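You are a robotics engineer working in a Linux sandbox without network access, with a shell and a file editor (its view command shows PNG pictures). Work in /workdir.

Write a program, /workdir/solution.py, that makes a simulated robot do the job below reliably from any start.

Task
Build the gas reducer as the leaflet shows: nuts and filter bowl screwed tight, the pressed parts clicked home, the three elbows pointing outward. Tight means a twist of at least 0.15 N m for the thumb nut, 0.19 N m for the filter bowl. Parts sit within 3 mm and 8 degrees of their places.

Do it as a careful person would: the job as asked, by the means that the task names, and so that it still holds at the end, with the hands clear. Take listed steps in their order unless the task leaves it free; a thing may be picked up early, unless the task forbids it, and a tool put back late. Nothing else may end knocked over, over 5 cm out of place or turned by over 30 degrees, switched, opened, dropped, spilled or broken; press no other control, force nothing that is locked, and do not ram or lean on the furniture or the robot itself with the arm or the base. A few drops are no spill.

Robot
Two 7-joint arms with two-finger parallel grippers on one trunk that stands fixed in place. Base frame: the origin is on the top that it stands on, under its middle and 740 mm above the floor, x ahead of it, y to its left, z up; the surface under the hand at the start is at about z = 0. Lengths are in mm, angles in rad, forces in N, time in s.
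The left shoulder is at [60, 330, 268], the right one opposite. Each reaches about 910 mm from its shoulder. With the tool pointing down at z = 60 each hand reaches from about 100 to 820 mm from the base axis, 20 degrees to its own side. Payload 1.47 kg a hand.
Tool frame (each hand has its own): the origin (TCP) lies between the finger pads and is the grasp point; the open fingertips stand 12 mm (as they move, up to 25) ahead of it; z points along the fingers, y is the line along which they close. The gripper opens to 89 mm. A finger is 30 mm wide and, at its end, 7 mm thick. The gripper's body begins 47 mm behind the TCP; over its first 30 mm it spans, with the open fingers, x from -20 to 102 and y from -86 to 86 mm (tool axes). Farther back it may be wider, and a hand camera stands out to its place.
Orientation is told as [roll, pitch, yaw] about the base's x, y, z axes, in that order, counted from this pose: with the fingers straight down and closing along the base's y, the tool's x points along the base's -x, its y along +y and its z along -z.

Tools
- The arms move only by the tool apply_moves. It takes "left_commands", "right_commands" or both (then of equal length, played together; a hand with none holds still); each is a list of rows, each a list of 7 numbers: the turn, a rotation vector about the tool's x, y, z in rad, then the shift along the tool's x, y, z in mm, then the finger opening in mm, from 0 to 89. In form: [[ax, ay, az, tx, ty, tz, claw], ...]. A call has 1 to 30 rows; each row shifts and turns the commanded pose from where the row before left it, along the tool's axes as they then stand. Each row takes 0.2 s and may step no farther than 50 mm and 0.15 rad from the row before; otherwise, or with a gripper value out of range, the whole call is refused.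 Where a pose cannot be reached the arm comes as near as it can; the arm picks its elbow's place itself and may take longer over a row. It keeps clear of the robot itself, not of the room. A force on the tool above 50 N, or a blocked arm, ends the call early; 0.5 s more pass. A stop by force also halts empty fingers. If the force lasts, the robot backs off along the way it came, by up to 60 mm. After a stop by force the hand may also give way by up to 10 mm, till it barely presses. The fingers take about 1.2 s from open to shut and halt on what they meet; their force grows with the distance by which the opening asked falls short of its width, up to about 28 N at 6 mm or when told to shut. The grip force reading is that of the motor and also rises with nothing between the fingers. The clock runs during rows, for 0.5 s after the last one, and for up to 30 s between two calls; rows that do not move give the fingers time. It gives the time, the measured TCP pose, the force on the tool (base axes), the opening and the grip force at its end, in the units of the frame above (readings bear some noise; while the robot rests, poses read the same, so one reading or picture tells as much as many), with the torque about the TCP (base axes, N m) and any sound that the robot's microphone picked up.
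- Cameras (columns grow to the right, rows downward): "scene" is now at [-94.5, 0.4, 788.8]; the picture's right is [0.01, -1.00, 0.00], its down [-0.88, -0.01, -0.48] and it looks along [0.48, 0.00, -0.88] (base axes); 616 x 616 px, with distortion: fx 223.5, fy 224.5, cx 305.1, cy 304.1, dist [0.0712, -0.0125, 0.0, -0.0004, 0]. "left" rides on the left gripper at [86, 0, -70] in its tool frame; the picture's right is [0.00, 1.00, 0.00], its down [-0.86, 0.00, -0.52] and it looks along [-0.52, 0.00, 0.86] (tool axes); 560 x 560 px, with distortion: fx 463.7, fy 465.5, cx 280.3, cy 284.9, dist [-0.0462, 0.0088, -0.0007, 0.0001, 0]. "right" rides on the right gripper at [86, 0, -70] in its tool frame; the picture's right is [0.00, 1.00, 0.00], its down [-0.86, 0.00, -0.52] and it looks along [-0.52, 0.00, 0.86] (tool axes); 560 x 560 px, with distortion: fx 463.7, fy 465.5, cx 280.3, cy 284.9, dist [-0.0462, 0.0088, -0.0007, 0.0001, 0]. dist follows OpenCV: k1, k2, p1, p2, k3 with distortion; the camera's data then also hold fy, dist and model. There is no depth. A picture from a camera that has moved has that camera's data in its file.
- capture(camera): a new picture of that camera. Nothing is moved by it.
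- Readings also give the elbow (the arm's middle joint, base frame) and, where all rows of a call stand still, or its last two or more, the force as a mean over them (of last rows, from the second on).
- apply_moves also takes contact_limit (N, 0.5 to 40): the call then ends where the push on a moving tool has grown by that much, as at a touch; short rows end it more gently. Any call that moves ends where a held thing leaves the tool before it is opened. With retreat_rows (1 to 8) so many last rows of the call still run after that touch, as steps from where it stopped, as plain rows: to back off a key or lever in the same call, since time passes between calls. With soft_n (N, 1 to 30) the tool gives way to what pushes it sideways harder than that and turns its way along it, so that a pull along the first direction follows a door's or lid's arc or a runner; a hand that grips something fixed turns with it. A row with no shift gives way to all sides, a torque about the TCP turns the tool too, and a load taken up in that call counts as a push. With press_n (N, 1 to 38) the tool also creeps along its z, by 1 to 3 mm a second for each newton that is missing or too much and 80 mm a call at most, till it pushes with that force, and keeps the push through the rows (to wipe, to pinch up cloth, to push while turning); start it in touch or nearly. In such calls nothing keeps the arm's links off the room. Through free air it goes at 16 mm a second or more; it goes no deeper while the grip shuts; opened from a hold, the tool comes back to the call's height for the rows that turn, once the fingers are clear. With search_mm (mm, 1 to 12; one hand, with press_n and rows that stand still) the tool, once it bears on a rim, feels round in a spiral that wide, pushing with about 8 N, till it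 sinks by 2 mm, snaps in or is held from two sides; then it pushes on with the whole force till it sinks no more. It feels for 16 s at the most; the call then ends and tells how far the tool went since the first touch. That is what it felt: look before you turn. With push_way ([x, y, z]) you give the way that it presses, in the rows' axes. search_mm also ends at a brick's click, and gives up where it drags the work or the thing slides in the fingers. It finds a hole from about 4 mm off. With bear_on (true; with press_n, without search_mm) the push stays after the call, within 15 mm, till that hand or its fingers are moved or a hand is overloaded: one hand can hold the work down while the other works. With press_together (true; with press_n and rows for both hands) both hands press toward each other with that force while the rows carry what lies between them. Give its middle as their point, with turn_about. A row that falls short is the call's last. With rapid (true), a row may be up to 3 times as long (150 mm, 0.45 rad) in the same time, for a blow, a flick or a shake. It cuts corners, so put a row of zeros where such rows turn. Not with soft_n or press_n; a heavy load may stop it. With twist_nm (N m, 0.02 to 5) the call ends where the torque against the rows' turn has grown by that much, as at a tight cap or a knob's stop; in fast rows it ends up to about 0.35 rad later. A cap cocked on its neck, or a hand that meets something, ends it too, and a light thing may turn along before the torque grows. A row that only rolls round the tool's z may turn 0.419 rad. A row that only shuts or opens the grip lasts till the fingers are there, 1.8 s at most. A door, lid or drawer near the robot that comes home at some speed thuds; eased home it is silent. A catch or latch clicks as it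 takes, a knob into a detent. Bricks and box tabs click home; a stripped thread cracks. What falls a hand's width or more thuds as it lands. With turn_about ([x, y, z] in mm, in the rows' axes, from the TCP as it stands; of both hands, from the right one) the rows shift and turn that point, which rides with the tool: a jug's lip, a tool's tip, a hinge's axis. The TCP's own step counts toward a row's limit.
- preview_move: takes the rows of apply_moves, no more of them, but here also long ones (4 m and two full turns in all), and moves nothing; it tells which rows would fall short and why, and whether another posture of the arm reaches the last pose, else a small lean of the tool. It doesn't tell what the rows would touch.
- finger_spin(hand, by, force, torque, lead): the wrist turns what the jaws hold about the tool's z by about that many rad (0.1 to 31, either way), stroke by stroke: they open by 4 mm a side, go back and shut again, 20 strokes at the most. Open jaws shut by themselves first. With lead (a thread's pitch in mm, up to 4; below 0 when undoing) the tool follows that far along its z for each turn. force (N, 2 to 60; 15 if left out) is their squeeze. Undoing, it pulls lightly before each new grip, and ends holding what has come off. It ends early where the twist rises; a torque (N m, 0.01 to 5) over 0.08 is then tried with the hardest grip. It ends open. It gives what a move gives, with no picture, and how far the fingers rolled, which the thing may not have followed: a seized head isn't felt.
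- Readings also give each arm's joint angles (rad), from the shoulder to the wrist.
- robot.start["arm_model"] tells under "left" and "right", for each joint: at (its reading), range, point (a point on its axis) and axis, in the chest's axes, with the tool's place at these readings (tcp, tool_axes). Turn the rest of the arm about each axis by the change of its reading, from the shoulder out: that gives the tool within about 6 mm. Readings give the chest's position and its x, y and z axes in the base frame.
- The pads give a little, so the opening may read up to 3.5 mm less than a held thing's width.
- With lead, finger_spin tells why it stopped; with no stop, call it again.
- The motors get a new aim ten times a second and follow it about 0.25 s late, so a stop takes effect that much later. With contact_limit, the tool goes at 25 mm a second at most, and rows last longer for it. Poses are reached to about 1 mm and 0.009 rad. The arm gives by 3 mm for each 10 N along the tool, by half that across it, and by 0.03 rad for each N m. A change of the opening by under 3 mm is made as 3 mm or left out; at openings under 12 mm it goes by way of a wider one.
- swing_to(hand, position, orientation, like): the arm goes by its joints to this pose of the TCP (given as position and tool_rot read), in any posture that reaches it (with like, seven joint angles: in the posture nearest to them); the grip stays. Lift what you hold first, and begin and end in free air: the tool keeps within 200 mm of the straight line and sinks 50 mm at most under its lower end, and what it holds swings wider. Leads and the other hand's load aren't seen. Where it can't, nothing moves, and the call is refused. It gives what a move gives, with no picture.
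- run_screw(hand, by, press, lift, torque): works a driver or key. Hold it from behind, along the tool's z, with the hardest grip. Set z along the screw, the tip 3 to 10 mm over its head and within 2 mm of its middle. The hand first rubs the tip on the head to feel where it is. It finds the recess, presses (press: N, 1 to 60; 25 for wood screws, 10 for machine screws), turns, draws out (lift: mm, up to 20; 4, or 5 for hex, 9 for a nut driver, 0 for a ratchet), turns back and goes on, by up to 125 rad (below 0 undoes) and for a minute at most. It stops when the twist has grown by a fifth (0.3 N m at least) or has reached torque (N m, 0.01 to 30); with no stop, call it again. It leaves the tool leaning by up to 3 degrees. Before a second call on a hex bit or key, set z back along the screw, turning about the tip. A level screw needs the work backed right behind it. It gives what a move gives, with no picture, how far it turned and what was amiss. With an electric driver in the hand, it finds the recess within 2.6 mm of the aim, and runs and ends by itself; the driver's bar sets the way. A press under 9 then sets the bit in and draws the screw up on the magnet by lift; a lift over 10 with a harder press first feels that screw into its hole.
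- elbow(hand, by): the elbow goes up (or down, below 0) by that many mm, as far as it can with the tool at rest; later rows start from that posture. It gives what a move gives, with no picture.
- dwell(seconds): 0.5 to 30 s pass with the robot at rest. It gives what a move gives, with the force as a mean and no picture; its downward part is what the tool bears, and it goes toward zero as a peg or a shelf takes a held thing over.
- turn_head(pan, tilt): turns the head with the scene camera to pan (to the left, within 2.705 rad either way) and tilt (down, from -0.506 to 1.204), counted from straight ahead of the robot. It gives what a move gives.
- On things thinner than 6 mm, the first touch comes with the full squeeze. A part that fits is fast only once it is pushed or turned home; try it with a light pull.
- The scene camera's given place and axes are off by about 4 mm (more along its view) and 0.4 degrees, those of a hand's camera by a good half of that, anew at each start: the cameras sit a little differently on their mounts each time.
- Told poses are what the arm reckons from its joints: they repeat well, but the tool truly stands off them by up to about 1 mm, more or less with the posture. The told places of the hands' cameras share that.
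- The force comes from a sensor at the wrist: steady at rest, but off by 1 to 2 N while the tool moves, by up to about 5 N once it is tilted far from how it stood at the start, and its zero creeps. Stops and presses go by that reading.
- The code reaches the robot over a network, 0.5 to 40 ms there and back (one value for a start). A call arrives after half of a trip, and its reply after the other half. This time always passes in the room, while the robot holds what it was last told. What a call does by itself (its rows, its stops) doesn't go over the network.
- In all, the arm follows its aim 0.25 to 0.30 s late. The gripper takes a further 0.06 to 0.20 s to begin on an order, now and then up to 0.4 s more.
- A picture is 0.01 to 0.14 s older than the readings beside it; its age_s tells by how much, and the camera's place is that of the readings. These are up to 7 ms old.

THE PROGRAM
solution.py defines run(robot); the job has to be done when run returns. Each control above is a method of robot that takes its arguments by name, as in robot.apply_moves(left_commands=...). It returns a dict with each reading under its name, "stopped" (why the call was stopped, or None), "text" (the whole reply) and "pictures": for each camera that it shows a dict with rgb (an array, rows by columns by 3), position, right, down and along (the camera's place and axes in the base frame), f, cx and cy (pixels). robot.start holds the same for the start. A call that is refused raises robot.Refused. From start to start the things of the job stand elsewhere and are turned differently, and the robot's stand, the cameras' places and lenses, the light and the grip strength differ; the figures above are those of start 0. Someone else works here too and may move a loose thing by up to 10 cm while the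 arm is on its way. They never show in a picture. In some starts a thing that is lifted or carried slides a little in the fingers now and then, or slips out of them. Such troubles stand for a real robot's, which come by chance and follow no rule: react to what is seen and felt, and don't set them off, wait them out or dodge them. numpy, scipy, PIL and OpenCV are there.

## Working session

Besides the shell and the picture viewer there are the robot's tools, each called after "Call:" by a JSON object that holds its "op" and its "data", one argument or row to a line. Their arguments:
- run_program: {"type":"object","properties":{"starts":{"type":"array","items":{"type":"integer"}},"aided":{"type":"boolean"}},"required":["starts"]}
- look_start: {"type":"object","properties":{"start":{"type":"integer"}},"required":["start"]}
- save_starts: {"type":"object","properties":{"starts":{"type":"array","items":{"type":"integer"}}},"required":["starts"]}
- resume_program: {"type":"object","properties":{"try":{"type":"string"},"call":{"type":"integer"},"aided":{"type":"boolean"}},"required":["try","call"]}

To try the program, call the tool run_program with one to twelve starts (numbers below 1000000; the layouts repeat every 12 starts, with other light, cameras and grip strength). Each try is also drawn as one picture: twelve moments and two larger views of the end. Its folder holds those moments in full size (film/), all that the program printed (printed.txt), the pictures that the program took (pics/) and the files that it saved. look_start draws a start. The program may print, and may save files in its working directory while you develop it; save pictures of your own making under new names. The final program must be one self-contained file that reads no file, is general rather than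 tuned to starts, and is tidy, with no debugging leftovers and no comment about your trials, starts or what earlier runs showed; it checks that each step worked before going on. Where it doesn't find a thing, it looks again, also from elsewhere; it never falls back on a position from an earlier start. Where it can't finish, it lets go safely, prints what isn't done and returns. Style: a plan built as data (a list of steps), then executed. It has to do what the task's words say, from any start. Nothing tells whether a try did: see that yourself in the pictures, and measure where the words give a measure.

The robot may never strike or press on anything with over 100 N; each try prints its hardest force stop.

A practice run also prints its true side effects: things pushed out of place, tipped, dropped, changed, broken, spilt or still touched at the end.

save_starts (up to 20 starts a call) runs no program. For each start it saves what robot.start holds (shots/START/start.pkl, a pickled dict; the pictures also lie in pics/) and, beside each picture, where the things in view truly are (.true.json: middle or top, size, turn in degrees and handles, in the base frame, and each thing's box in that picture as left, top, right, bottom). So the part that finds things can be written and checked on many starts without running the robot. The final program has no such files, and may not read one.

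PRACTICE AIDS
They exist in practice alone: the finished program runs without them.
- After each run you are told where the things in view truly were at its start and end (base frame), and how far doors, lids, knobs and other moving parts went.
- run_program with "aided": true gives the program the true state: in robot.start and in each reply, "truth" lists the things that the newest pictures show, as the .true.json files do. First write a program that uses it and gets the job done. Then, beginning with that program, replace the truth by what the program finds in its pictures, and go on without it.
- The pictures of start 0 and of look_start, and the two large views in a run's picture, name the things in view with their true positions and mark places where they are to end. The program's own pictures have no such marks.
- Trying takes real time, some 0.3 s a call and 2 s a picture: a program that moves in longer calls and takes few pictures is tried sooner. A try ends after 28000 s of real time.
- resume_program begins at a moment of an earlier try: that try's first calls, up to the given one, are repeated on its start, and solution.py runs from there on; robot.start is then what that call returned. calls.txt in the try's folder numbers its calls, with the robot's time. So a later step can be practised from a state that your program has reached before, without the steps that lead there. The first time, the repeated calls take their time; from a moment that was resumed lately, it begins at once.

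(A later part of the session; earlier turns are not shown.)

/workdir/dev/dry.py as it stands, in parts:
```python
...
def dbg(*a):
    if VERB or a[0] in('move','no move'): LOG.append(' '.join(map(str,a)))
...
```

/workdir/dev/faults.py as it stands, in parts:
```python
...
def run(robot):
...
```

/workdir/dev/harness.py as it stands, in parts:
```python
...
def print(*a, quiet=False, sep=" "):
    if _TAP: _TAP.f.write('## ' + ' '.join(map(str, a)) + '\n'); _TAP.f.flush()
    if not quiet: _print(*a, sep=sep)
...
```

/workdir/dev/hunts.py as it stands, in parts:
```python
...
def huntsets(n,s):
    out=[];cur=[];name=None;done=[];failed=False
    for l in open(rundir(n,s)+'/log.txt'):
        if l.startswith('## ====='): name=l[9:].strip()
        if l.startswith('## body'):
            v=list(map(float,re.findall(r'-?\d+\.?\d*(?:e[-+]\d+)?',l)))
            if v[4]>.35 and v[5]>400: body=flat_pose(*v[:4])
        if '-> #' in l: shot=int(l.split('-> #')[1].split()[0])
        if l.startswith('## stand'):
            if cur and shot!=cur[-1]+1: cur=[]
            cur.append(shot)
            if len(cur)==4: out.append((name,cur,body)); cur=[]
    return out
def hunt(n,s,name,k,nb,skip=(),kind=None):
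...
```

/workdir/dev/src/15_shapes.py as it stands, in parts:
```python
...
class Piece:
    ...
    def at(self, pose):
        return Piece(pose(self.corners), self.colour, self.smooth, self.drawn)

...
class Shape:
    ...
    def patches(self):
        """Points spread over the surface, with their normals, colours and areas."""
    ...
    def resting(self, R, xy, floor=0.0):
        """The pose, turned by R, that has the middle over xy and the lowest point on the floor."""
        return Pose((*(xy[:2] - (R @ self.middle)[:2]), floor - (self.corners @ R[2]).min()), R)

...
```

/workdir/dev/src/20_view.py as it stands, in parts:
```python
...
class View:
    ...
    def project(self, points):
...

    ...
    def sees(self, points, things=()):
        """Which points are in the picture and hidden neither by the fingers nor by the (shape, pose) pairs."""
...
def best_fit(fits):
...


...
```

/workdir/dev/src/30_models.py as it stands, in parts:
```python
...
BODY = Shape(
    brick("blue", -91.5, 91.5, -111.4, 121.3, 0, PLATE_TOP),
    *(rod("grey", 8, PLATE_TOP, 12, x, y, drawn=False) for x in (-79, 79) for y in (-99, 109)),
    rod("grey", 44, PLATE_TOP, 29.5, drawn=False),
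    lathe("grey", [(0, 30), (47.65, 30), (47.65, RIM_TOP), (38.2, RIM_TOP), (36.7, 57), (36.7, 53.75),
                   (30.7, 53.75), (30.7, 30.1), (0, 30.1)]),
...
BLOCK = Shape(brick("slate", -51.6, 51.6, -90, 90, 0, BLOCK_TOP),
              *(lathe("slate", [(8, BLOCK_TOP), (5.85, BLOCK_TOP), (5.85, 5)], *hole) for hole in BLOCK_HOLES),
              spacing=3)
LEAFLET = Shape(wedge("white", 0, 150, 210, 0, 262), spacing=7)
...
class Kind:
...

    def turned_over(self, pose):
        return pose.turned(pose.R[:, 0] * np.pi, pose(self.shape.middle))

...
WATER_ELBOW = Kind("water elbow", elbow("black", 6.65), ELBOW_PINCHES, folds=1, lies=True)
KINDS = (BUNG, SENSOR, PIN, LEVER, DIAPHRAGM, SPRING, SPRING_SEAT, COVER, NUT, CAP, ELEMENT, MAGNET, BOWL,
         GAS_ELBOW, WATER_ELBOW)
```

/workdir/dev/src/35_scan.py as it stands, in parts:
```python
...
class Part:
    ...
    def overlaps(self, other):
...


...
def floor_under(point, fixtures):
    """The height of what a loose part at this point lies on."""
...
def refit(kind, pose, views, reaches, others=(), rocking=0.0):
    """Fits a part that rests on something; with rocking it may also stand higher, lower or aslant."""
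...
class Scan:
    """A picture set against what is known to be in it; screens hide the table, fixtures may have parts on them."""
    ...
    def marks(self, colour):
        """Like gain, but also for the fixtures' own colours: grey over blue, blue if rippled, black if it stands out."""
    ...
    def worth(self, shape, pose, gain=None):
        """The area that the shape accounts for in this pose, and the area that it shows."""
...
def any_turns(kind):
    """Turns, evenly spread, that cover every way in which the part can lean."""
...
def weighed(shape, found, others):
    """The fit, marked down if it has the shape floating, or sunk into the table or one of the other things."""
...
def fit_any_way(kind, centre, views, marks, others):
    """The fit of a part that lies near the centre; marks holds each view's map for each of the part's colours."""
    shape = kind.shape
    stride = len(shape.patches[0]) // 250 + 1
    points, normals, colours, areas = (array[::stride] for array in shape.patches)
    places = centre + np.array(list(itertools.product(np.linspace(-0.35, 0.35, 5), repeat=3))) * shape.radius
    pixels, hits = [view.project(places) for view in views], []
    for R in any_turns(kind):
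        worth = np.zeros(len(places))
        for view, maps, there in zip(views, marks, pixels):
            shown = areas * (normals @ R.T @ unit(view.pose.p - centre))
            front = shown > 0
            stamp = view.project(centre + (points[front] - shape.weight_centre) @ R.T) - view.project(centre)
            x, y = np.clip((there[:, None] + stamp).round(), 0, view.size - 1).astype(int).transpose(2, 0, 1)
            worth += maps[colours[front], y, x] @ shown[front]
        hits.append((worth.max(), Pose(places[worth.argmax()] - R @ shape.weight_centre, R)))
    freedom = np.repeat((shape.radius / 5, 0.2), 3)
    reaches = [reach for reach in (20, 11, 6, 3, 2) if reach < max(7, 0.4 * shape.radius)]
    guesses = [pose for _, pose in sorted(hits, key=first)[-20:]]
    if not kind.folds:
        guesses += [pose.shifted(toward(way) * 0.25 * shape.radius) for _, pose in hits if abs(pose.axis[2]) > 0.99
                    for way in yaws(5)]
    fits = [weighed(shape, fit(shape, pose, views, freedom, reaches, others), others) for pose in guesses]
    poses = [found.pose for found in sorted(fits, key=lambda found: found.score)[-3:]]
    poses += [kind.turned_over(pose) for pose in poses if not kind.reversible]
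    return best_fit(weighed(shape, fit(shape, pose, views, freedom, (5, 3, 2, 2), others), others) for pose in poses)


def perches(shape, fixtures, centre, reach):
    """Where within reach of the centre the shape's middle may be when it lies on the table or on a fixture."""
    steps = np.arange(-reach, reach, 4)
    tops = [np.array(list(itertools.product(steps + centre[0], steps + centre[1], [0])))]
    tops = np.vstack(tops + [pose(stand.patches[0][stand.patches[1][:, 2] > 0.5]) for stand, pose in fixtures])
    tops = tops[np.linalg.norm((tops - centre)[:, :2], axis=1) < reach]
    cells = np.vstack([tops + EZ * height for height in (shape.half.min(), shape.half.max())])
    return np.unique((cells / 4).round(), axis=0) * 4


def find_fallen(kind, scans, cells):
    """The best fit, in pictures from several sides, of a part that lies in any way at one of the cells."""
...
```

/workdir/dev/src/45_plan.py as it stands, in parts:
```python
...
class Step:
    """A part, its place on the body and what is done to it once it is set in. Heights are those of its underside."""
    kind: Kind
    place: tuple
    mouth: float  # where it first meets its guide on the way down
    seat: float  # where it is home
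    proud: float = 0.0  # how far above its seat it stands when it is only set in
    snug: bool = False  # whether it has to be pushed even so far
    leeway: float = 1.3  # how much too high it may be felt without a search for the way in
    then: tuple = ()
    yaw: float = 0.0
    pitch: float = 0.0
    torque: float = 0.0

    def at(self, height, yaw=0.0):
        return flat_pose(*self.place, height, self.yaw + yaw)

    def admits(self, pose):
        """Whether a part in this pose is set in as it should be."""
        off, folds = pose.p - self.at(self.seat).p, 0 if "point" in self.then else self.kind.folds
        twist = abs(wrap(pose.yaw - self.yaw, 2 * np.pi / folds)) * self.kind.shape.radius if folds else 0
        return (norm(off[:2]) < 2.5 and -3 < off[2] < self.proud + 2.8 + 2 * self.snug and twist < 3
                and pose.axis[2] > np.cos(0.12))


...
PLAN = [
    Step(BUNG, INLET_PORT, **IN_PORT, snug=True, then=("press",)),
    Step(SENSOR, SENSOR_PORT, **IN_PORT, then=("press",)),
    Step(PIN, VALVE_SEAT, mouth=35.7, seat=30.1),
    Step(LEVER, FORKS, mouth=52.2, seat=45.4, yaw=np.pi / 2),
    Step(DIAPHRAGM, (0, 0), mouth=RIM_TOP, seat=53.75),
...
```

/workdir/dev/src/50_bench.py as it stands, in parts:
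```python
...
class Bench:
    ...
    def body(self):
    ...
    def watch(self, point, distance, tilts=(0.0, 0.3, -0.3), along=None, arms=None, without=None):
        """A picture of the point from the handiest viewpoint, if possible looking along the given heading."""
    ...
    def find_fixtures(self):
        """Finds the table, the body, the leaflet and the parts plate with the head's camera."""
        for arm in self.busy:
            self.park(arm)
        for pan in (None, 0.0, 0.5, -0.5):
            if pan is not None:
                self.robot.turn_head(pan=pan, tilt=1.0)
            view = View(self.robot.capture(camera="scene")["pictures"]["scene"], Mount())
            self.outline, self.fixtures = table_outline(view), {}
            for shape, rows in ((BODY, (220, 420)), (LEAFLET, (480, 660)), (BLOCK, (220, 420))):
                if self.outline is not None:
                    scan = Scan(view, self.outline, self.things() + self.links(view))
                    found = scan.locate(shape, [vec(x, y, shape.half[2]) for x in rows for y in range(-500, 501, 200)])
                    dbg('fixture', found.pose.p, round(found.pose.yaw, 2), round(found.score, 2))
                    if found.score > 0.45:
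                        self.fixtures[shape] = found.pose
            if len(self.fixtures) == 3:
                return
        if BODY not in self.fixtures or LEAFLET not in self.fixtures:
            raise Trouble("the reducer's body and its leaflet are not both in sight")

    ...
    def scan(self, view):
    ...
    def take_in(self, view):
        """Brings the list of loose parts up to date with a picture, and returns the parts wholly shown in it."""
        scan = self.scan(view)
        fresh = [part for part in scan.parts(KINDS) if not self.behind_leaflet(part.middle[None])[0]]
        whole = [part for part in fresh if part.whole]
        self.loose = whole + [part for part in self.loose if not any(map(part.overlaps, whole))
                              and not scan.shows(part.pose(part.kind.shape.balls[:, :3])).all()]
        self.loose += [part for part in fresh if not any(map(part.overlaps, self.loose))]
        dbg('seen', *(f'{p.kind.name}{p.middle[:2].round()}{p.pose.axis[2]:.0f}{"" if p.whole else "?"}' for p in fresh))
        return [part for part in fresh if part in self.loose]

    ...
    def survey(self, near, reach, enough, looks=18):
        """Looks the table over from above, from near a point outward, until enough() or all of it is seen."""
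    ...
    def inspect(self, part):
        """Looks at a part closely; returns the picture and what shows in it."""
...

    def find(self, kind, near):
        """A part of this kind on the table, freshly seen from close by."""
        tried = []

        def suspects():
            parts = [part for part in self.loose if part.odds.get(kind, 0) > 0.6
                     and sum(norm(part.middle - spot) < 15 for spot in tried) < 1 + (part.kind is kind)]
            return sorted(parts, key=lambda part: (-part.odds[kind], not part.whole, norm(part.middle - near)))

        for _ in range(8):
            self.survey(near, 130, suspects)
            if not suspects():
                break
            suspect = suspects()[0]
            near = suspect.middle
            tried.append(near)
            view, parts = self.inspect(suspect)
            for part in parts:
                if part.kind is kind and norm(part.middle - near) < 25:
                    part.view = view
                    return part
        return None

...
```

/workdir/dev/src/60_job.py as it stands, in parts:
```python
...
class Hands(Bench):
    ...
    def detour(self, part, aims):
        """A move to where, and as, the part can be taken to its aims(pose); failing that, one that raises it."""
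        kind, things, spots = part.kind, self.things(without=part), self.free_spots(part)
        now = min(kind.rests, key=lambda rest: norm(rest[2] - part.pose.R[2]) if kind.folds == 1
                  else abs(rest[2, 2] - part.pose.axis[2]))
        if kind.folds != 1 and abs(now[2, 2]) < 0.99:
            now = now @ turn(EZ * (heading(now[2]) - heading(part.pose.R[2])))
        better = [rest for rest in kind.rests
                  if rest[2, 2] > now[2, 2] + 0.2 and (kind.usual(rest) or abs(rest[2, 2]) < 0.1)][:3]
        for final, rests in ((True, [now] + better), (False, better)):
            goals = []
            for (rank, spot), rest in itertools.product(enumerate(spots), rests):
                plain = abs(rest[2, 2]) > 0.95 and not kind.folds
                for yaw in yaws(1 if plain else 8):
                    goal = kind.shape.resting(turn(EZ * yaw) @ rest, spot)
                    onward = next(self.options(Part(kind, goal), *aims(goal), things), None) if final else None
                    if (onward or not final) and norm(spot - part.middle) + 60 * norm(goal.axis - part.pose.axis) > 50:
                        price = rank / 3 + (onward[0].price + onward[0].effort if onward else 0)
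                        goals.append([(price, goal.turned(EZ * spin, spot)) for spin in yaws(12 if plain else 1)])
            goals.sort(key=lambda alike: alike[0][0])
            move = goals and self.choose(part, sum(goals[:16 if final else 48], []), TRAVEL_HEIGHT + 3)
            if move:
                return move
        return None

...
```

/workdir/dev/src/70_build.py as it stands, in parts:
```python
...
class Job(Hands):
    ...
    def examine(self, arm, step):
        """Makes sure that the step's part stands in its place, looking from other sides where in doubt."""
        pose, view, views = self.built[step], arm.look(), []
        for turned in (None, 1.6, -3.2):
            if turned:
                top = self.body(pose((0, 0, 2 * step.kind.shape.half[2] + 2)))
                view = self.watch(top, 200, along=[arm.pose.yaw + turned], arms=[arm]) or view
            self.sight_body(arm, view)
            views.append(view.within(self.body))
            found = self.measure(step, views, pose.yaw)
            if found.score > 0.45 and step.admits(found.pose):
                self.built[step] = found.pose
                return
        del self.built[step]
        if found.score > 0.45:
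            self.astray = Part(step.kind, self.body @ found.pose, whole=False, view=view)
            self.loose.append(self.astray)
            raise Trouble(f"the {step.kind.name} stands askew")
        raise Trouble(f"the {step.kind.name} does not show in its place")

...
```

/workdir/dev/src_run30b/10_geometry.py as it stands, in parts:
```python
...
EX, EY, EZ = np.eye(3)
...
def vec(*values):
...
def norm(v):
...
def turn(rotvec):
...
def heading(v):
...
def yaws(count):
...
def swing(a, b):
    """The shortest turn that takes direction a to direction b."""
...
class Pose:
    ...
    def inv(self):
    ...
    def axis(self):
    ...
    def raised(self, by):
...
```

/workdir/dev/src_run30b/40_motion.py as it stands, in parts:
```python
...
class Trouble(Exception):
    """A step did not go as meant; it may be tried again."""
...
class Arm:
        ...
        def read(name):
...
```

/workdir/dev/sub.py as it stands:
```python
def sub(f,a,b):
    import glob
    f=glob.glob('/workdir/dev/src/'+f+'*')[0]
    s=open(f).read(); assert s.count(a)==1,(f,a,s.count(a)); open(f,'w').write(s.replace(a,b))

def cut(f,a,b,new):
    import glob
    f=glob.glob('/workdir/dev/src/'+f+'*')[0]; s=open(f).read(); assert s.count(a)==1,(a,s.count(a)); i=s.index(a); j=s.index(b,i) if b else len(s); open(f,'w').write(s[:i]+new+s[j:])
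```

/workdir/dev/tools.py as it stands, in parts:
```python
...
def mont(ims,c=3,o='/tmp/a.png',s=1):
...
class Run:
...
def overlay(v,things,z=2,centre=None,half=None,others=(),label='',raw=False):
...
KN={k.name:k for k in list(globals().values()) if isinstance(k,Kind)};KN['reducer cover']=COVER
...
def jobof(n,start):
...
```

View /tmp/a.png

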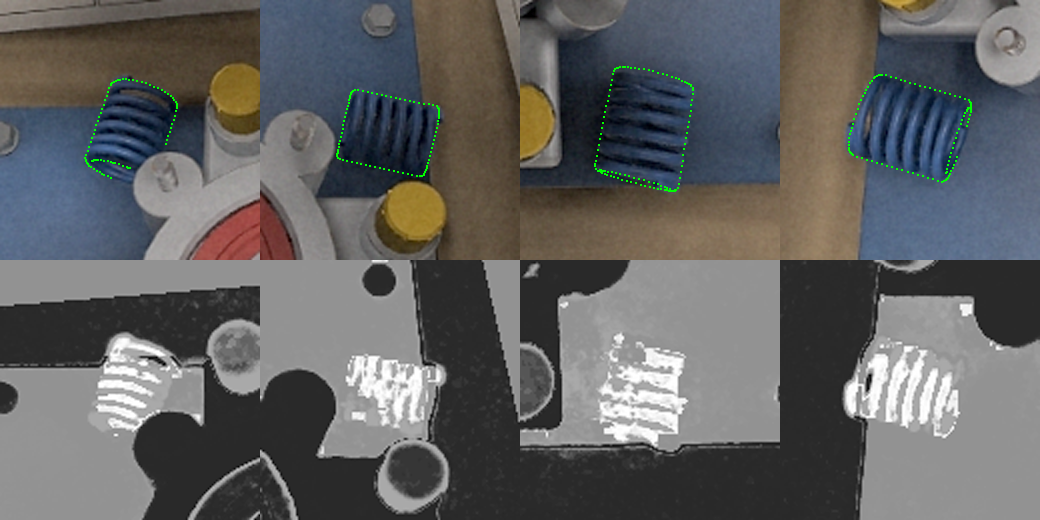

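```bash
cd /workdir && cat > /tmp/ed.py <<'E'
exec(open('/workdir/dev/sub.py').read())
sub('30','''    def turned_over(self, pose):''','''    def rest_like(self, R):
        """The one of those turns that has about the same side up as R."""
        if self.folds == 1:
            return min(self.rests, key=lambda rest: norm(rest[2] - R[2]))
        rest = min(self.rests, key=lambda rest: abs(rest[2, 2] - R[2, 2]))
        return rest @ turn(EZ * (heading(rest[2]) - heading(R[2]))) if abs(rest[2, 2]) < 0.99 else rest

    def turned_over(self, pose):''')
cut('60','        now = min(kind.rests, key=lambda rest: norm(rest[2]','        better = [','''        now = kind.rest_like(part.pose.R)
''')
sub('35','def perches(','''def settled(kind, found, views, others):
    """The fitted pose, or the one near it with the part at rest on a level surface if that matches about as well."""
    shape, R, middle = kind.shape, found.pose.R, found.pose(kind.shape.middle)
    R = swing(R @ kind.rest_like(R)[2], EZ) @ R
    pose = shape.resting(R, middle, floor_under(middle, others))
    rise = (middle - pose(shape.middle))[2]
    level = weighed(shape, refit(kind, pose.raised(rise * (abs(rise) > 4)), views, (5, 3, 2), others), others)
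    dbg('settled', round(found.score, 2), round(level.score, 2))
    return level.pose if level.score > found.score - 0.06 else found.pose


def perches(''')
sub('35','''    poses = [found.pose for found in sorted(fits, key=lambda found: found.score)[-3:]]
''','''    poses = [found.pose for found in sorted(fits, key=lambda found: found.score)[-3:]]
''')
sub('50','''scan.parts(KINDS) if not''','''scan.parts(list(filter(self.needed, KINDS)))
                 if not''')
cut('50','    def find(self, kind, near):',None,'''    def hunt(self, kind, point, reach, least):
        """A part of this kind that lies in any way round the point, if one fits with at least this score."""
        views = (self.watch(point + 45 * EZ, 200, (0.2, 0, 0.4), [yaw]) for yaw in yaws(4))
        scans = [self.scan(view) for view in views if view]
        if len(scans) < 2:
            return None
        cells = perches(kind.shape, scans[0].fixtures, point, reach)
        for other in self.loose:
            if other.whole and other.kind is not kind and norm(other.middle - point) > 20:
                cells = cells[np.linalg.norm(cells - other.middle, axis=1) > other.kind.shape.radius]
        found = find_fallen(kind, scans, cells)
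        if found.score < least:
            return None
        part = Part(kind, settled(kind, found, [scan.view for scan in scans], scans[0].fixtures), whole=False)
        part.view = max(scans, key=lambda scan: scan.worth(*part.thing, scan.marks)).view
        self.loose = [part] + [other for other in self.loose if not part.overlaps(other)]
        return part

    def hunt_on(self, kind, stands, least):
        """The same on top of and beside the body or the parts plate."""
        parts = (self.hunt(kind, self.fixtures[stand](2 * stand.half * EZ), stand.radius + 10, least) for stand in stands)
        return next(filter(None, parts), None)

    def needed(self, kind):
        return sum(step.kind is kind and step not in self.built for step in PLAN)

    def at_hand(self, kind):
        return sum(part.kind is kind and part.whole and not floor_under(part.middle, self.fixtures.items())
                   for part in self.loose)

    def lacking(self, kind):
        return self.at_hand(kind) < self.needed(kind)

    def find(self, kind, near):
        """A part of this kind on the table, freshly seen from close by. One that has fallen may look like another."""
        tried, upset = [], kind in self.upset

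        def suspects():
            parts = [part for part in self.loose
                     if (part.odds.get(kind, 0) > 0.6 or upset and self.at_hand(part.kind) > self.needed(part.kind))
                     and sum(norm(part.middle - spot) < 15 for spot in tried) < 1 + (part.kind is kind)]
            return sorted(parts, key=lambda part: (-part.odds.get(kind, 0), not part.whole, norm(part.middle - near)))

        for _ in range(8):
            self.survey(near, 130, suspects)
            if not suspects():
                break
            suspect = suspects()[0]
            near = suspect.middle
            tried.append(near)
            view, parts = self.inspect(suspect)
            close = [part for part in parts if norm(part.middle - near) < 25]
            found = next((part for part in close if part.kind is kind), None)
            if found:
                found.view = view
            if upset and close:
                found = self.hunt(kind, (found or close[0]).middle, 20, 0.5 if found else 0.62) or found
            if found:
                return found
        return None

    def seek(self, kind, near):
        """A loose part of this kind. One that was lost near the point comes first, as it may lie in the way."""
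        stands, close = [stand for stand in (BODY, BLOCK) if stand in self.fixtures], []
        if kind in self.upset:
            self.loose = [part for part in self.loose if part.odds]
            self.survey(near, 130, lambda: not self.lacking(kind), looks=2)
            close = [stand for stand in stands if self.lacking(kind)
                     and (np.abs(self.fixtures[stand].inv(near)) < stand.half + 130).all()]
        part = self.hunt_on(kind, close, 0.58) or self.find(kind, near) or self.hunt_on(kind, stands, 0.42)
        if not part:
            raise Trouble(f"no {kind.name} is to be seen")
        return part


''')
sub('45','''    then: tuple = ()
''','''    plain: float = 0.48  # the share of its edges that has to show for it to count as there
    then: tuple = ()
''')
sub('45','mouth=35.7, seat=30.1)','mouth=35.7, seat=30.1, plain=0.6)')
sub('70','''                top = self.body(pose((0, 0, 2 * step.kind.shape.half[2] + 2)))
''','''                top = self.body(step.at(max(pose.p[2] + 2 * step.kind.shape.half[2], step.mouth) + 2).p)
''')
sub('70','found.score > 0.45 and step.admits','found.score > step.plain and step.admits')
sub('70','''        if found.score > 0.45:
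            self.astray''','''        if found.score > step.plain:
            self.astray''')
E
python3 /tmp/ed.py; cat dev/measures.py; cat dev/dryrests.py; cat dev/testscan.py
```

```text
"""Collects the examine pictures of a run: (start, step index, shot, body pose, logged measure)."""
import re
def measures(n,starts):
    out=[]
    for s in starts:
        L=open(rundir(n,s)+'/log.txt').read().split('\n'); k=-1; name=None; failed=False; shot=None; body=None; last=None
        for l in L:
            if l.startswith('## ====='):
                nm=l[9:]
                if not (nm==name and failed): k+=1
                name=nm; failed=False; last='set'
            elif name and l.startswith('## '+name+':') and 'over its place' not in l: failed=True
            elif 'capture' in l and '-> #' in l: shot=int(l.split('-> #')[1].split()[0])
            elif l.startswith('## body'):
                v=list(map(float,re.findall(r'-?\d+\.?\d*(?:e[-+]\d+)?',l)))
                if v[4]>.35 and v[5]>400: body=flat_pose(*v[:4])
            elif l.startswith('## pressed'): last='press'
            elif l.startswith('## spun'): last='screw'
            elif l.startswith('## measure'):
                v=list(map(float,re.findall(r'-?\d+\.?\d*(?:e[-+]\d+)?',l)))
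                out.append(dict(start=s,k=k,shot=shot,body=body,nv=int(v[0]),off=v[1:4],yaw=v[6],score=v[7],after=last)); 
                if last=='set': last='point'
    return out
import sys;ks=sys.argv[1:];sys.argv=['x']
exec(open('/workdir/dev/dry.py').read())
sd=Job.set_down
def set_down(s,arm,goal):
    sd(s,arm,goal);p=s.loose[-1];h=p.pose(p.kind.shape.corners)[:,2].min();p.pose=p.pose.raised(-h);LOG.append(f'DROP{h+5:.0f}')
Dry.set_down=set_down
j=dryjob(23,25)
for k in ks:
    k=int(k);step=PLAN[k];kind=step.kind
    for rest in kind.rests:
        if kind.usual(rest): continue
        j.built={s:s.at(s.seat) for s in PLAN[:k]};j.loose=[Part(kind,kind.shape.resting(turn(EZ*.7)@rest,vec(400,-230,0)),{kind:1})]
        for a in j.arms: a.load=None;j.park(a)
        LOG.clear();t=time.time();j.last_seen=vec(0,0,0);j.tried=[]
        try: j.fetch(step);ok='OK'
        except Trouble as e: ok='FAILED '+str(e)
        print(kind.name,rest[2].round(1),ok,f'{time.time()-t:.0f}s',*[('t'+l.split()[5]+'/'+l.split()[7][:2] if l.startswith('move') else l.replace('no move ','n')) for l in LOG],flush=True)
exec(open('/workdir/dev/tools.py').read())
K=list({id(k):k for k in KN.values()}.values());ims=[]
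for s in map(int,sys.argv[2:]):
    r=Run(8,s);T=truths(r);v=r.view(0);t0=time.time();out=table_outline(v);I=load(r.dir+'/idx.pkl')
    scr=[(HEAD_POLE,Pose()),(ARM_FOOT,flat_pose(60,330)),(ARM_FOOT,flat_pose(60,-330))]
    class Rb: start=load(f'/workdir/shots/{s%12}/start.pkl')
    lk=[];log=open(r.dir+'/log.txt').read().split("capture")[0].split('\n')
    for h in('left','right'):
        a=Arm(Rb,h);a.q=np.array(eval([l for l in log if "apply_moves {'"+h in l][-1].split(' q')[1].split()[0]));a.pose=a.chain.forward(a.q)[0];lk+=a.links()
    sc=Scan(v,out,scr+lk);P=[vec(x,y,0) for x in(220,420) for y in range(-500,501,200)]
    fb=sc.locate(BODY,P);B=fb.pose;Lf=Scan(v,out,scr+lk+[(BODY,B)]).locate(LEAFLET,[B((250,y,130)) for y in(-150,0,150)]).pose
    f=fit(LEAFLET,Lf,[v],(20,20,0,0,0,.1),(6,4,3,2));Lf=f.pose
    fl=Scan(v,out,scr+lk+[(BODY,B),(LEAFLET,Lf)]).locate(BLOCK,P);Bl=fl.pose;print(s,round(fb.score,2),round(fl.score,2),B.p,round(B.yaw,2),Bl.p,Lf.p,round(Lf.yaw,2),round(f.score,2),round(time.time()-t0,1),[ (t['centre'],t['size'],t['yaw']) for t in T if t['name']=='leaflet'])
    if sys.argv[1]=='x': continue
    got=set()
    for h in('right','left'):
        r.mounts[h].error=Pose();V=[r.view(i) for i in I[h][2]];t0=time.time()
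        B=max(Scan(V[0],out,scr).placings(BODY,[turn(EZ*y)@B.R for y in(-.1,-.05,0,.05,.1)],B(BODY.middle),40),key=first)[1]
        f=fit(BODY,B,V[:1],(10,10,0,0,0,.05),(12,7,4))
        f=fit(BODY,f.pose,V,(5,5,1,0,0,.03),(12,7,4,3,2,2),mount=r.mounts[h]);B=f.pose
        print('  ',h,B.p,round(B.yaw,3),round(f.score,2),r.mounts[h].error.p,round(time.time()-t0,1),end=' ');t0=time.time()
        for i in I[h][3]+I[h][2][:1]:
            v=r.view(i);Bl=fit(BLOCK,Bl,[v],(10,10,0,0,0,.05),(14,8,4,2)).pose if v.sees(Bl(BLOCK.corners)).mean()>.5 else Bl
            ps=Scan(v,out,scr+[(LEAFLET,Lf)],[(BODY,B),(BLOCK,Bl)]).parts(K)
            for p in ps:
                t=min(T,key=lambda t:norm(t['centre']-p.middle));d=norm(t['centre']-p.middle)
                ok=(d<5 and KN.get(t['name']) is p.kind and abs(np.degrees(np.arccos(np.clip(p.pose.axis[2],-1,1)))-t['tilt'])<20) or (d>25 and p.kind in(BUNG,SENSOR,GAS_ELBOW) and not any(t['name']==p.kind.name for t in T))
                if ok and p.whole: got.add((p.kind.name,tuple(t['centre']) if d<5 else 0))
                if not ok and (p.whole or d>30): ims.append(overlay(v,[p.thing],3,p.middle,40,label=f'{s}/{i} {p.kind.name} {p.whole}'))
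        print(round(time.time()-t0,1))
    print('   got',len(got),[(t['name'],t['centre']) for t in T if (KN.get(t['name'],PIN).name,tuple(t['centre'])) not in got])
mont(ims[:28],7,f'/tmp/{sys.argv[1]}.png');print(len(ims))
```

```bash
cd /workdir && export OMP_NUM_THREADS=1 OPENBLAS_NUM_THREADS=1; (sed 's/^K=list/dbg=lambda *a:0\nK=list/' dev/testscan.py > /tmp/ts.py; timeout 560 python3 /tmp/ts.py b 0 1 2 3 4 5 6 7 8 9 10 11 | grep -E "got|^[0-9]+$") & 
cat > dev/studies.py <<'E'
"""Offline multi-view studies of table parts that show in the hunt pictures of a run."""
import sys; A=sys.argv[1:]; sys.argv=['x']
exec(open('/workdir/dev/hunts.py').read())
def dbg(*a): pass
n=int(A[0]); seen={}
for s in map(int,A[1:]):
    r=Run(n,s); j=jobof(n,s); done=set()
    for i in (3,6,8,9,10): r.view(i).tints
    for name,shots,body in huntsets(n,s):
        views=[r.view(i) for i in shots]; scans=None
        for t in {tuple(t['centre']):t for v in views for t in v.truth}.values():
            kind=KN.get(t['name']); c=vec(*t['centre'])
            if not kind or c[2]>26 or tuple(c) in done or seen.get(kind,0)>=4: continue
            if sum(v.sees(c+np.r_[np.eye(3),-np.eye(3)]*12,[(BODY,body)]).all() for v in views)<3: continue
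            done.add(tuple(c)); seen[kind]=seen.get(kind,0)+1
            scans=scans or [Scan(v,j.outline,[(LEAFLET,j.fixtures[LEAFLET])],[(BODY,body),(BLOCK,j.fixtures[BLOCK])]) for v in views]
            t0=time.time(); f=find_fallen(kind,scans,perches(kind.shape,scans[0].fixtures,c+(3,-2,0),20)); p=settled(kind,f,views,scans[0].fixtures)
            print(s,shots[0],kind.name,round(f.score,2),p(kind.shape.middle)-c,'tilt',round(np.degrees(np.arccos(np.clip(p.axis[2],-1,1)))),t['tilt'],'snap' if p is not f.pose else '',f'{time.time()-t0:.0f}s',flush=True)
E
timeout 560 python3 dev/studies.py 31 0 1 2 3 4 5 6 7 8 9; wait
```

```text
0 96 filter element 0.81 [0.25 0.67 0.  ] tilt 0 0 snap 2s
0 96 adjuster cap 0.77 [ 0.42  0.44 -0.4 ] tilt 0 0 snap 2s
0 96 filter bowl 0.87 [ 0.92 -0.21 -0.22] tilt 90 90 snap 4s
0 235 thumb nut 0.75 [-0.79  0.69 -0.4 ] tilt 0 0 snap 2s
0 235 gas elbow 0.76 [-0.13  0.43 -0.26] tilt 90 90 snap 3s
1 83 filter element 0.82 [-0.18  0.1   0.  ] tilt 0 0 snap 2s
1 83 ring magnet 0.88 [-0.15  0.33  0.  ] tilt 0 0 snap 2s
2 95 ring magnet 0.67 [-0.1  -1.16  0.  ] tilt 0 0 snap 3s
2 156 water elbow 0.48 [-0.76  4.9   9.98] tilt 87 50  3s
2 183 water elbow 0.46 [-0.79 -2.12  1.85] tilt 31 90  7s
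3 132 adjuster cap 0.78 [-0.82  0.44 -0.4 ] tilt 0 0 snap 2s
3 136 thumb nut 0.83 [-0.51  0.64 -0.4 ] tilt 0 0 snap 2s
3 136 water elbow 0.63 [-0.24 -0.14 -0.76] tilt 90 90 snap 7s
4 95 thumb nut 0.85 [ 0.5   0.53 -0.4 ] tilt 0 0 snap 2s
4 95 thumb nut 0.83 [ 0.22  0.07 -0.4 ] tilt 0 0 snap 2s
4 95 water elbow 0.52 [4.13 2.16 9.06] tilt 64 90  4s
4 410 gas elbow 0.82 [ 0.75 -0.75 -0.26] tilt 90 90 snap 3s
5 59 main spring 0.71 [-0.05 -0.46 -3.03] tilt 85 90  2s
5 85 adjuster cap 0.72 [ 1.9   1.06 -0.4 ] tilt 0 0 snap 2s
5 85 gas elbow 0.8 [-0.19  0.52 -0.26] tilt 90 90 snap 3s
5 231 main spring 0.0 [-415.   -154.     -5.15] tilt 0 90 snap 0s
5 415 main spring 0.67 [ 0.48  0.75 -1.44] tilt 90 90 snap 3s
6 242 filter element 0.74 [ 1.59 -0.54  0.87] tilt 90 90 snap 2s
7 154 filter element 0.75 [ 1.43 -0.38  0.86] tilt 90 90 snap 2s
7 180 gas elbow 0.81 [ 0.1  -0.72 -0.26] tilt 90 90 snap 3sTraceback (most recent call last):
  File "/tmp/ts.py", line 5, in <module>
    r=Run(8,s);T=truths(r);v=r.view(0);t0=time.time();out=table_outline(v);I=load(r.dir+'/idx.pkl')
  File "<string>", line 35, in __init__
  File "<string>", line 32, in rundir
IndexError: list index out of range
Traceback (most recent call last):
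  File "/workdir/dev/studies.py", line 9, in <module>
    for name,shots,body in huntsets(n,s):
                           ~~~~~~~~^^^^^
  File "<string>", line 15, in huntsets
UnboundLocalError: cannot access local variable 'body' where it is not associated with a value
```

```bash
cd /workdir && ls runs | grep ^008; cat > /tmp/t.py <<'E'
import sys; sys.argv=['x']
exec(open('/workdir/dev/hunts.py').read())
ims=[]
for s,sh in((2,156),(2,183),(4,95)):
    r=Run(31,s); j=jobof(31,s)
    for i in (3,6,8,9,10): r.view(i).tints
    _,shots,body=[h for h in huntsets(31,s) if h[1][0]==sh][0]; views=[r.view(i) for i in shots]
    scans=[Scan(v,j.outline,[(LEAFLET,j.fixtures[LEAFLET])],[(BODY,body),(BLOCK,j.fixtures[BLOCK])]) for v in views]
    kind=WATER_ELBOW
    for t in {tuple(t['centre']):t for v in views for t in v.truth if t['name']==kind.name}.values():
        c=vec(*t['centre'])
        if sum(v.sees(c+np.r_[np.eye(3),-np.eye(3)]*12,[(BODY,body)]).all() for v in views)<3: continue
        print(t)
        f=find_fallen(kind,scans,perches(kind.shape,scans[0].fixtures,c+(3,-2,0),20))
        for sc in scans[:3]: ims.append(overlay(sc.view,[(kind.shape,f.pose)],1.5,c,60,scans[0].fixtures))
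        for sc in scans[:3]:
            v=copy.copy(sc.view); v.rgb=np.dstack([np.uint8(np.clip(sc.marks('black')*127+128,0,255))]*3); ims.append(overlay(v,[],1.5,c,60))
mont(ims,6)
E
python3 /tmp/t.py
```

```text
008_start10
008_start11
008_start13
008_start3
008_start4
008_start6
008_start7
008_start9
{'name': 'water elbow', 'centre': [498.0, 81.0, 10.0], 'size': [40.0, 19.0, 33.0], 'yaw': 127.0, 'tilt': 50, 'foot_top_z': [-15.0, 35.0]}
     [488.  92.  20.] [497.24  85.9   19.98] [-0.89 -0.46  0.05] 0.48 0.101 0.18
{'name': 'water elbow', 'centre': [490.0, 80.0, 9.0], 'size': [40.0, 19.0, 33.0], 'yaw': 103.0, 'tilt': 90, 'foot_top_z': [-2.0, 20.0]}
     [492.  72.   8.] [489.21  77.88  10.85] [-0.51  0.02  0.86] 0.46 0.144 0.54
     [496.  96.   8.] [492.73  83.33  12.07] [ 0.34 -0.58 -0.74] 0.28 0.135 0.51
{'name': 'water elbow', 'centre': [229.0, 168.0, 9.0], 'size': [40.0, 19.0, 33.0], 'yaw': -84.0, 'tilt': 90, 'foot_top_z': [-2.0, 20.0]}
     [224. 168.   8.] [233.13 170.16  18.06] [0.63 0.64 0.44] 0.52 0.209 0.66
```

View /tmp/a.png

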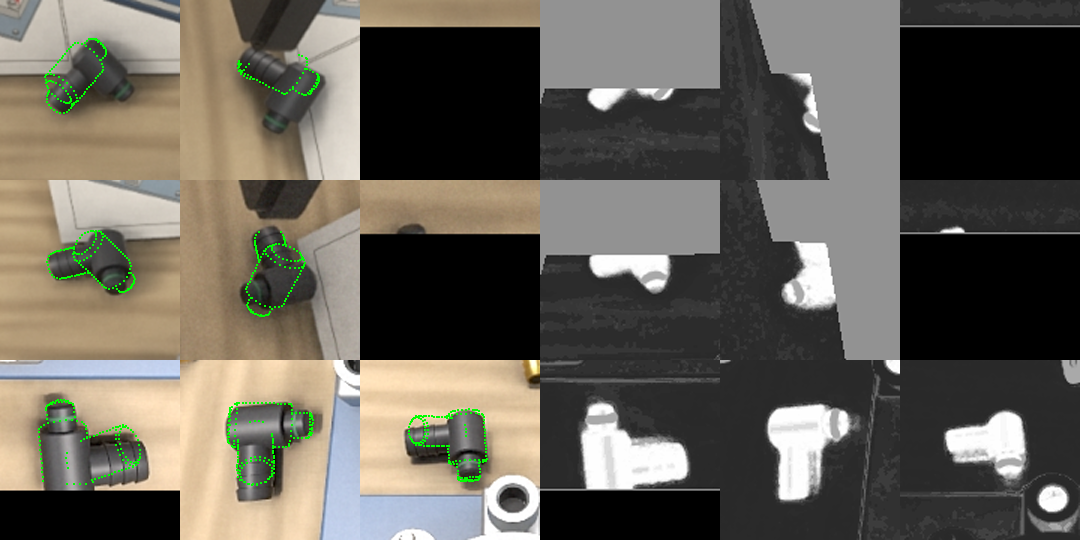

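```bash
cd /workdir && cat > /tmp/ed.py <<'E'
exec(open('/workdir/dev/sub.py').read())
cut('35','    stride = len(shape.patches[0]) // 250 + 1','    freedom = np.repeat(','''    stride = len(shape.patches[0]) // 900 + 1
    points, normals, colours, _ = (array[::stride] for array in shape.patches)
    places = centre + np.array(list(itertools.product(np.linspace(-0.35, 0.35, 5), repeat=3))) * shape.radius
    turns = any_turns(kind)
    worth = np.zeros((len(turns), len(places)))
    for view, maps in zip(views, marks):
        sight, there, middle = view.pose.p - centre, view.project(places), view.project(centre)
        cell = shape.radius / 7 * view.focal[0] / norm(sight)
        for row, R in zip(worth, turns):
            front = np.flatnonzero(normals @ (sight @ R) > 0)
            front = front[np.argsort(-points[front] @ (sight @ R))]
            stamp = ((view.project(centre + (points[front] - shape.weight_centre) @ R.T) - middle) / cell).round()
            once = np.unique(stamp @ (1, 1000), return_index=True)[1]
            x, y = np.clip((there[:, None] + stamp[once] * cell).round(), 0, view.size - 1).astype(int).transpose(2, 0, 1)
            row += maps[colours[front[once]], y, x].sum(1)
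    hits = [(row.max(), Pose(places[row.argmax()] - R @ shape.weight_centre, R)) for row, R in zip(worth, turns)]
''')
cut('50','        cells = perches(kind.shape, scans[0].fixtures, point, reach)','        part.view = max(','''        views, fixtures, fits = [scan.view for scan in scans], scans[0].fixtures, []
        cells = perches(kind.shape, fixtures, point, reach)
        for other in self.loose:
            in_question = norm(other.middle - point) < 20
            if other.kind is kind and in_question:
                fits.append(refit(kind, other.pose, views, (8, 5, 3, 2), fixtures, rocking=0.03))
            elif other.kind is not kind and other.whole and not in_question:
                cells = cells[np.linalg.norm(cells - other.middle, axis=1) > other.kind.shape.radius]
        found = best_fit([*fits, find_fallen(kind, scans, cells)])
        if found.score < least:
            return None
        part = Part(kind, settled(kind, found, views, fixtures), whole=False)
''')
E
python3 /tmp/ed.py; sed -i 's/^    out=\[\];cur=\[\];name=None;done=\[\];failed=False/    out=[];cur=[];name=None;body=jobof(n,s).body/' dev/hunts.py; export OMP_NUM_THREADS=1 OPENBLAS_NUM_THREADS=1; (timeout 560 python3 /tmp/ts.py b 3 4 6 7 9 10 11 13 | grep -E "got|^[0-9]+$" > /tmp/ts.out; python3 dev/hunts.py | grep -v '^     ' >> /tmp/ts.out) & timeout 560 python3 dev/studies.py 31 0 1 2 3 4 5 6 7 8 9; wait; cat /tmp/ts.out
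```

```text
0 96 filter element 0.81 [0.25 0.65 0.  ] tilt 0 0 snap 2s
0 96 adjuster cap 0.78 [ 0.42  0.45 -0.4 ] tilt 0 0 snap 2s
0 96 filter bowl 0.87 [ 0.92 -0.21 -0.22] tilt 90 90 snap 4s
0 235 thumb nut 0.75 [-0.79  0.69 -0.4 ] tilt 0 0 snap 2s
0 235 gas elbow 0.76 [-0.13  0.43 -0.26] tilt 90 90 snap 3s
1 83 filter element 0.82 [-0.19  0.1   0.  ] tilt 0 0 snap 2s
1 83 ring magnet 0.88 [-0.15  0.33  0.  ] tilt 0 0 snap 2s
2 95 ring magnet 0.67 [-0.1  -1.16  0.  ] tilt 0 0 snap 3s
2 156 water elbow 0.44 [ 0.31 -1.74  8.48] tilt 155 50  4s
2 183 water elbow 0.79 [-0.49 -0.63 -0.76] tilt 90 90 snap 3s
3 132 adjuster cap 0.78 [-0.82  0.44 -0.4 ] tilt 0 0 snap 2s
3 136 thumb nut 0.83 [-0.52  0.64 -0.4 ] tilt 0 0 snap 2s
3 136 water elbow 0.63 [-0.24 -0.14 -0.76] tilt 90 90 snap 6s
4 95 thumb nut 0.85 [ 0.5   0.53 -0.4 ] tilt 0 0 snap 2s
4 95 thumb nut 0.83 [ 0.23  0.07 -0.4 ] tilt 0 0 snap 2s
4 95 water elbow 0.83 [ 0.29 -1.07 -0.76] tilt 90 90 snap 3s
4 410 gas elbow 0.82 [ 0.75 -0.75 -0.26] tilt 90 90 snap 3s
5 59 main spring 0.71 [-0.02 -0.87 -1.49] tilt 90 90 snap 2s
5 85 adjuster cap 0.72 [ 1.91  1.06 -0.4 ] tilt 0 0 snap 2s
5 85 gas elbow 0.8 [-0.19  0.52 -0.26] tilt 90 90 snap 3s
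5 231 main spring 0.0 [-415.   -154.     -5.15] tilt 0 90 snap 0s
5 415 main spring 0.68 [ 0.5   0.74 -1.44] tilt 90 90 snap 3s
6 242 filter element 0.74 [ 1.59 -0.54  0.87] tilt 90 90 snap 2s
7 154 filter element 0.75 [ 1.43 -0.38  0.86] tilt 90 90 snap 2s
7 180 gas elbow 0.81 [ 0.1  -0.72 -0.26] tilt 90 90 snap 3s
8 29 valve pin 0.79 [-2.04  0.    0.15] tilt 0 0 snap 2s
8 33 inlet bung 0.73 [-0.21 -0.21  0.  ] tilt 180 180 snap 2s
9 43 ring magnet 0.79 [ 0.56 -0.49  0.  ] tilt 0 0 snap 2s
9 65 filter bowl 0.77 [ 0.07  0.77 -0.22] tilt 90 90 snap 4s
   got 19 []
   got 19 [('parts plate', [265.0, -50.0, 7.0]), ('leaflet', [595.0, 218.0, 133.0])]
   got 17 [('filter element', [357.0, 218.0, 13.0]), ('thumb nut', [134.0, -1.0, 7.0])]
   got 18 [('thumb nut', [372.0, -372.0, 7.0])]
   got 19 []
   got 19 []
   got 18 [('valve lever', [263.0, 364.0, 4.0])]
   got 19 []
19
5 main spring [59, 60, 61, 62] -> [419.95 158.53  16.95] [-0.99 -0.1   0.1 ] 0.7 3s
   truth [[420.0, 159.0, 20.0]]
5 cover [231, 232, 233, 234] -> [402.12 201.32  59.85] [-0.4   0.43  0.81] 0.63 20s
   truth [[403.0, 202.0, 60.0]]
5 ring magnet [415, 416, 417, 418] -> [0. 0. 5.] [0. 0. 1.] 0.0 11s
   truth [[109.0, 266.0, 10.0]]
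0 thumb nut [96, 97, 98, 99] -> [398.34  14.24  39.98] [-1.   -0.03 -0.01] 0.77 4s
   truth [[398.0, 14.0, 39.0], [147.0, -79.0, 7.0], [363.0, -329.0, 7.0]]
3 thumb nut [132, 133, 134, 135] -> [318.96  42.3   36.88] [0.02 0.03 1.  ] 0.82 4s
   truth [[363.0, -229.0, 7.0], [384.0, 139.0, 73.0], [347.0, -312.0, 7.0], [319.0, 42.0, 37.0]]
9 thumb nut [192, 193, 194, 195] -> [337.62  39.13  37.88] [ 0.01 -0.   -1.  ] 0.64 7s
   truth [[384.0, 139.0, 73.0], [337.0, 39.0, 37.0], [306.0, 61.0, 73.0], [306.0, 139.0, 73.0]]
9 valve lever [43, 44, 45, 46] -> [346.01 102.12  42.08] [0.16 0.9  0.39] 0.74 10s
   truth [[346.0, 102.0, 41.0]]
4 filter element [272, 273, 274, 275] -> [232.74 174.17  15.57] [-0.93 -0.01  0.37] 0.45 6s
   truth [[347.0, 390.0, 11.0]]
```

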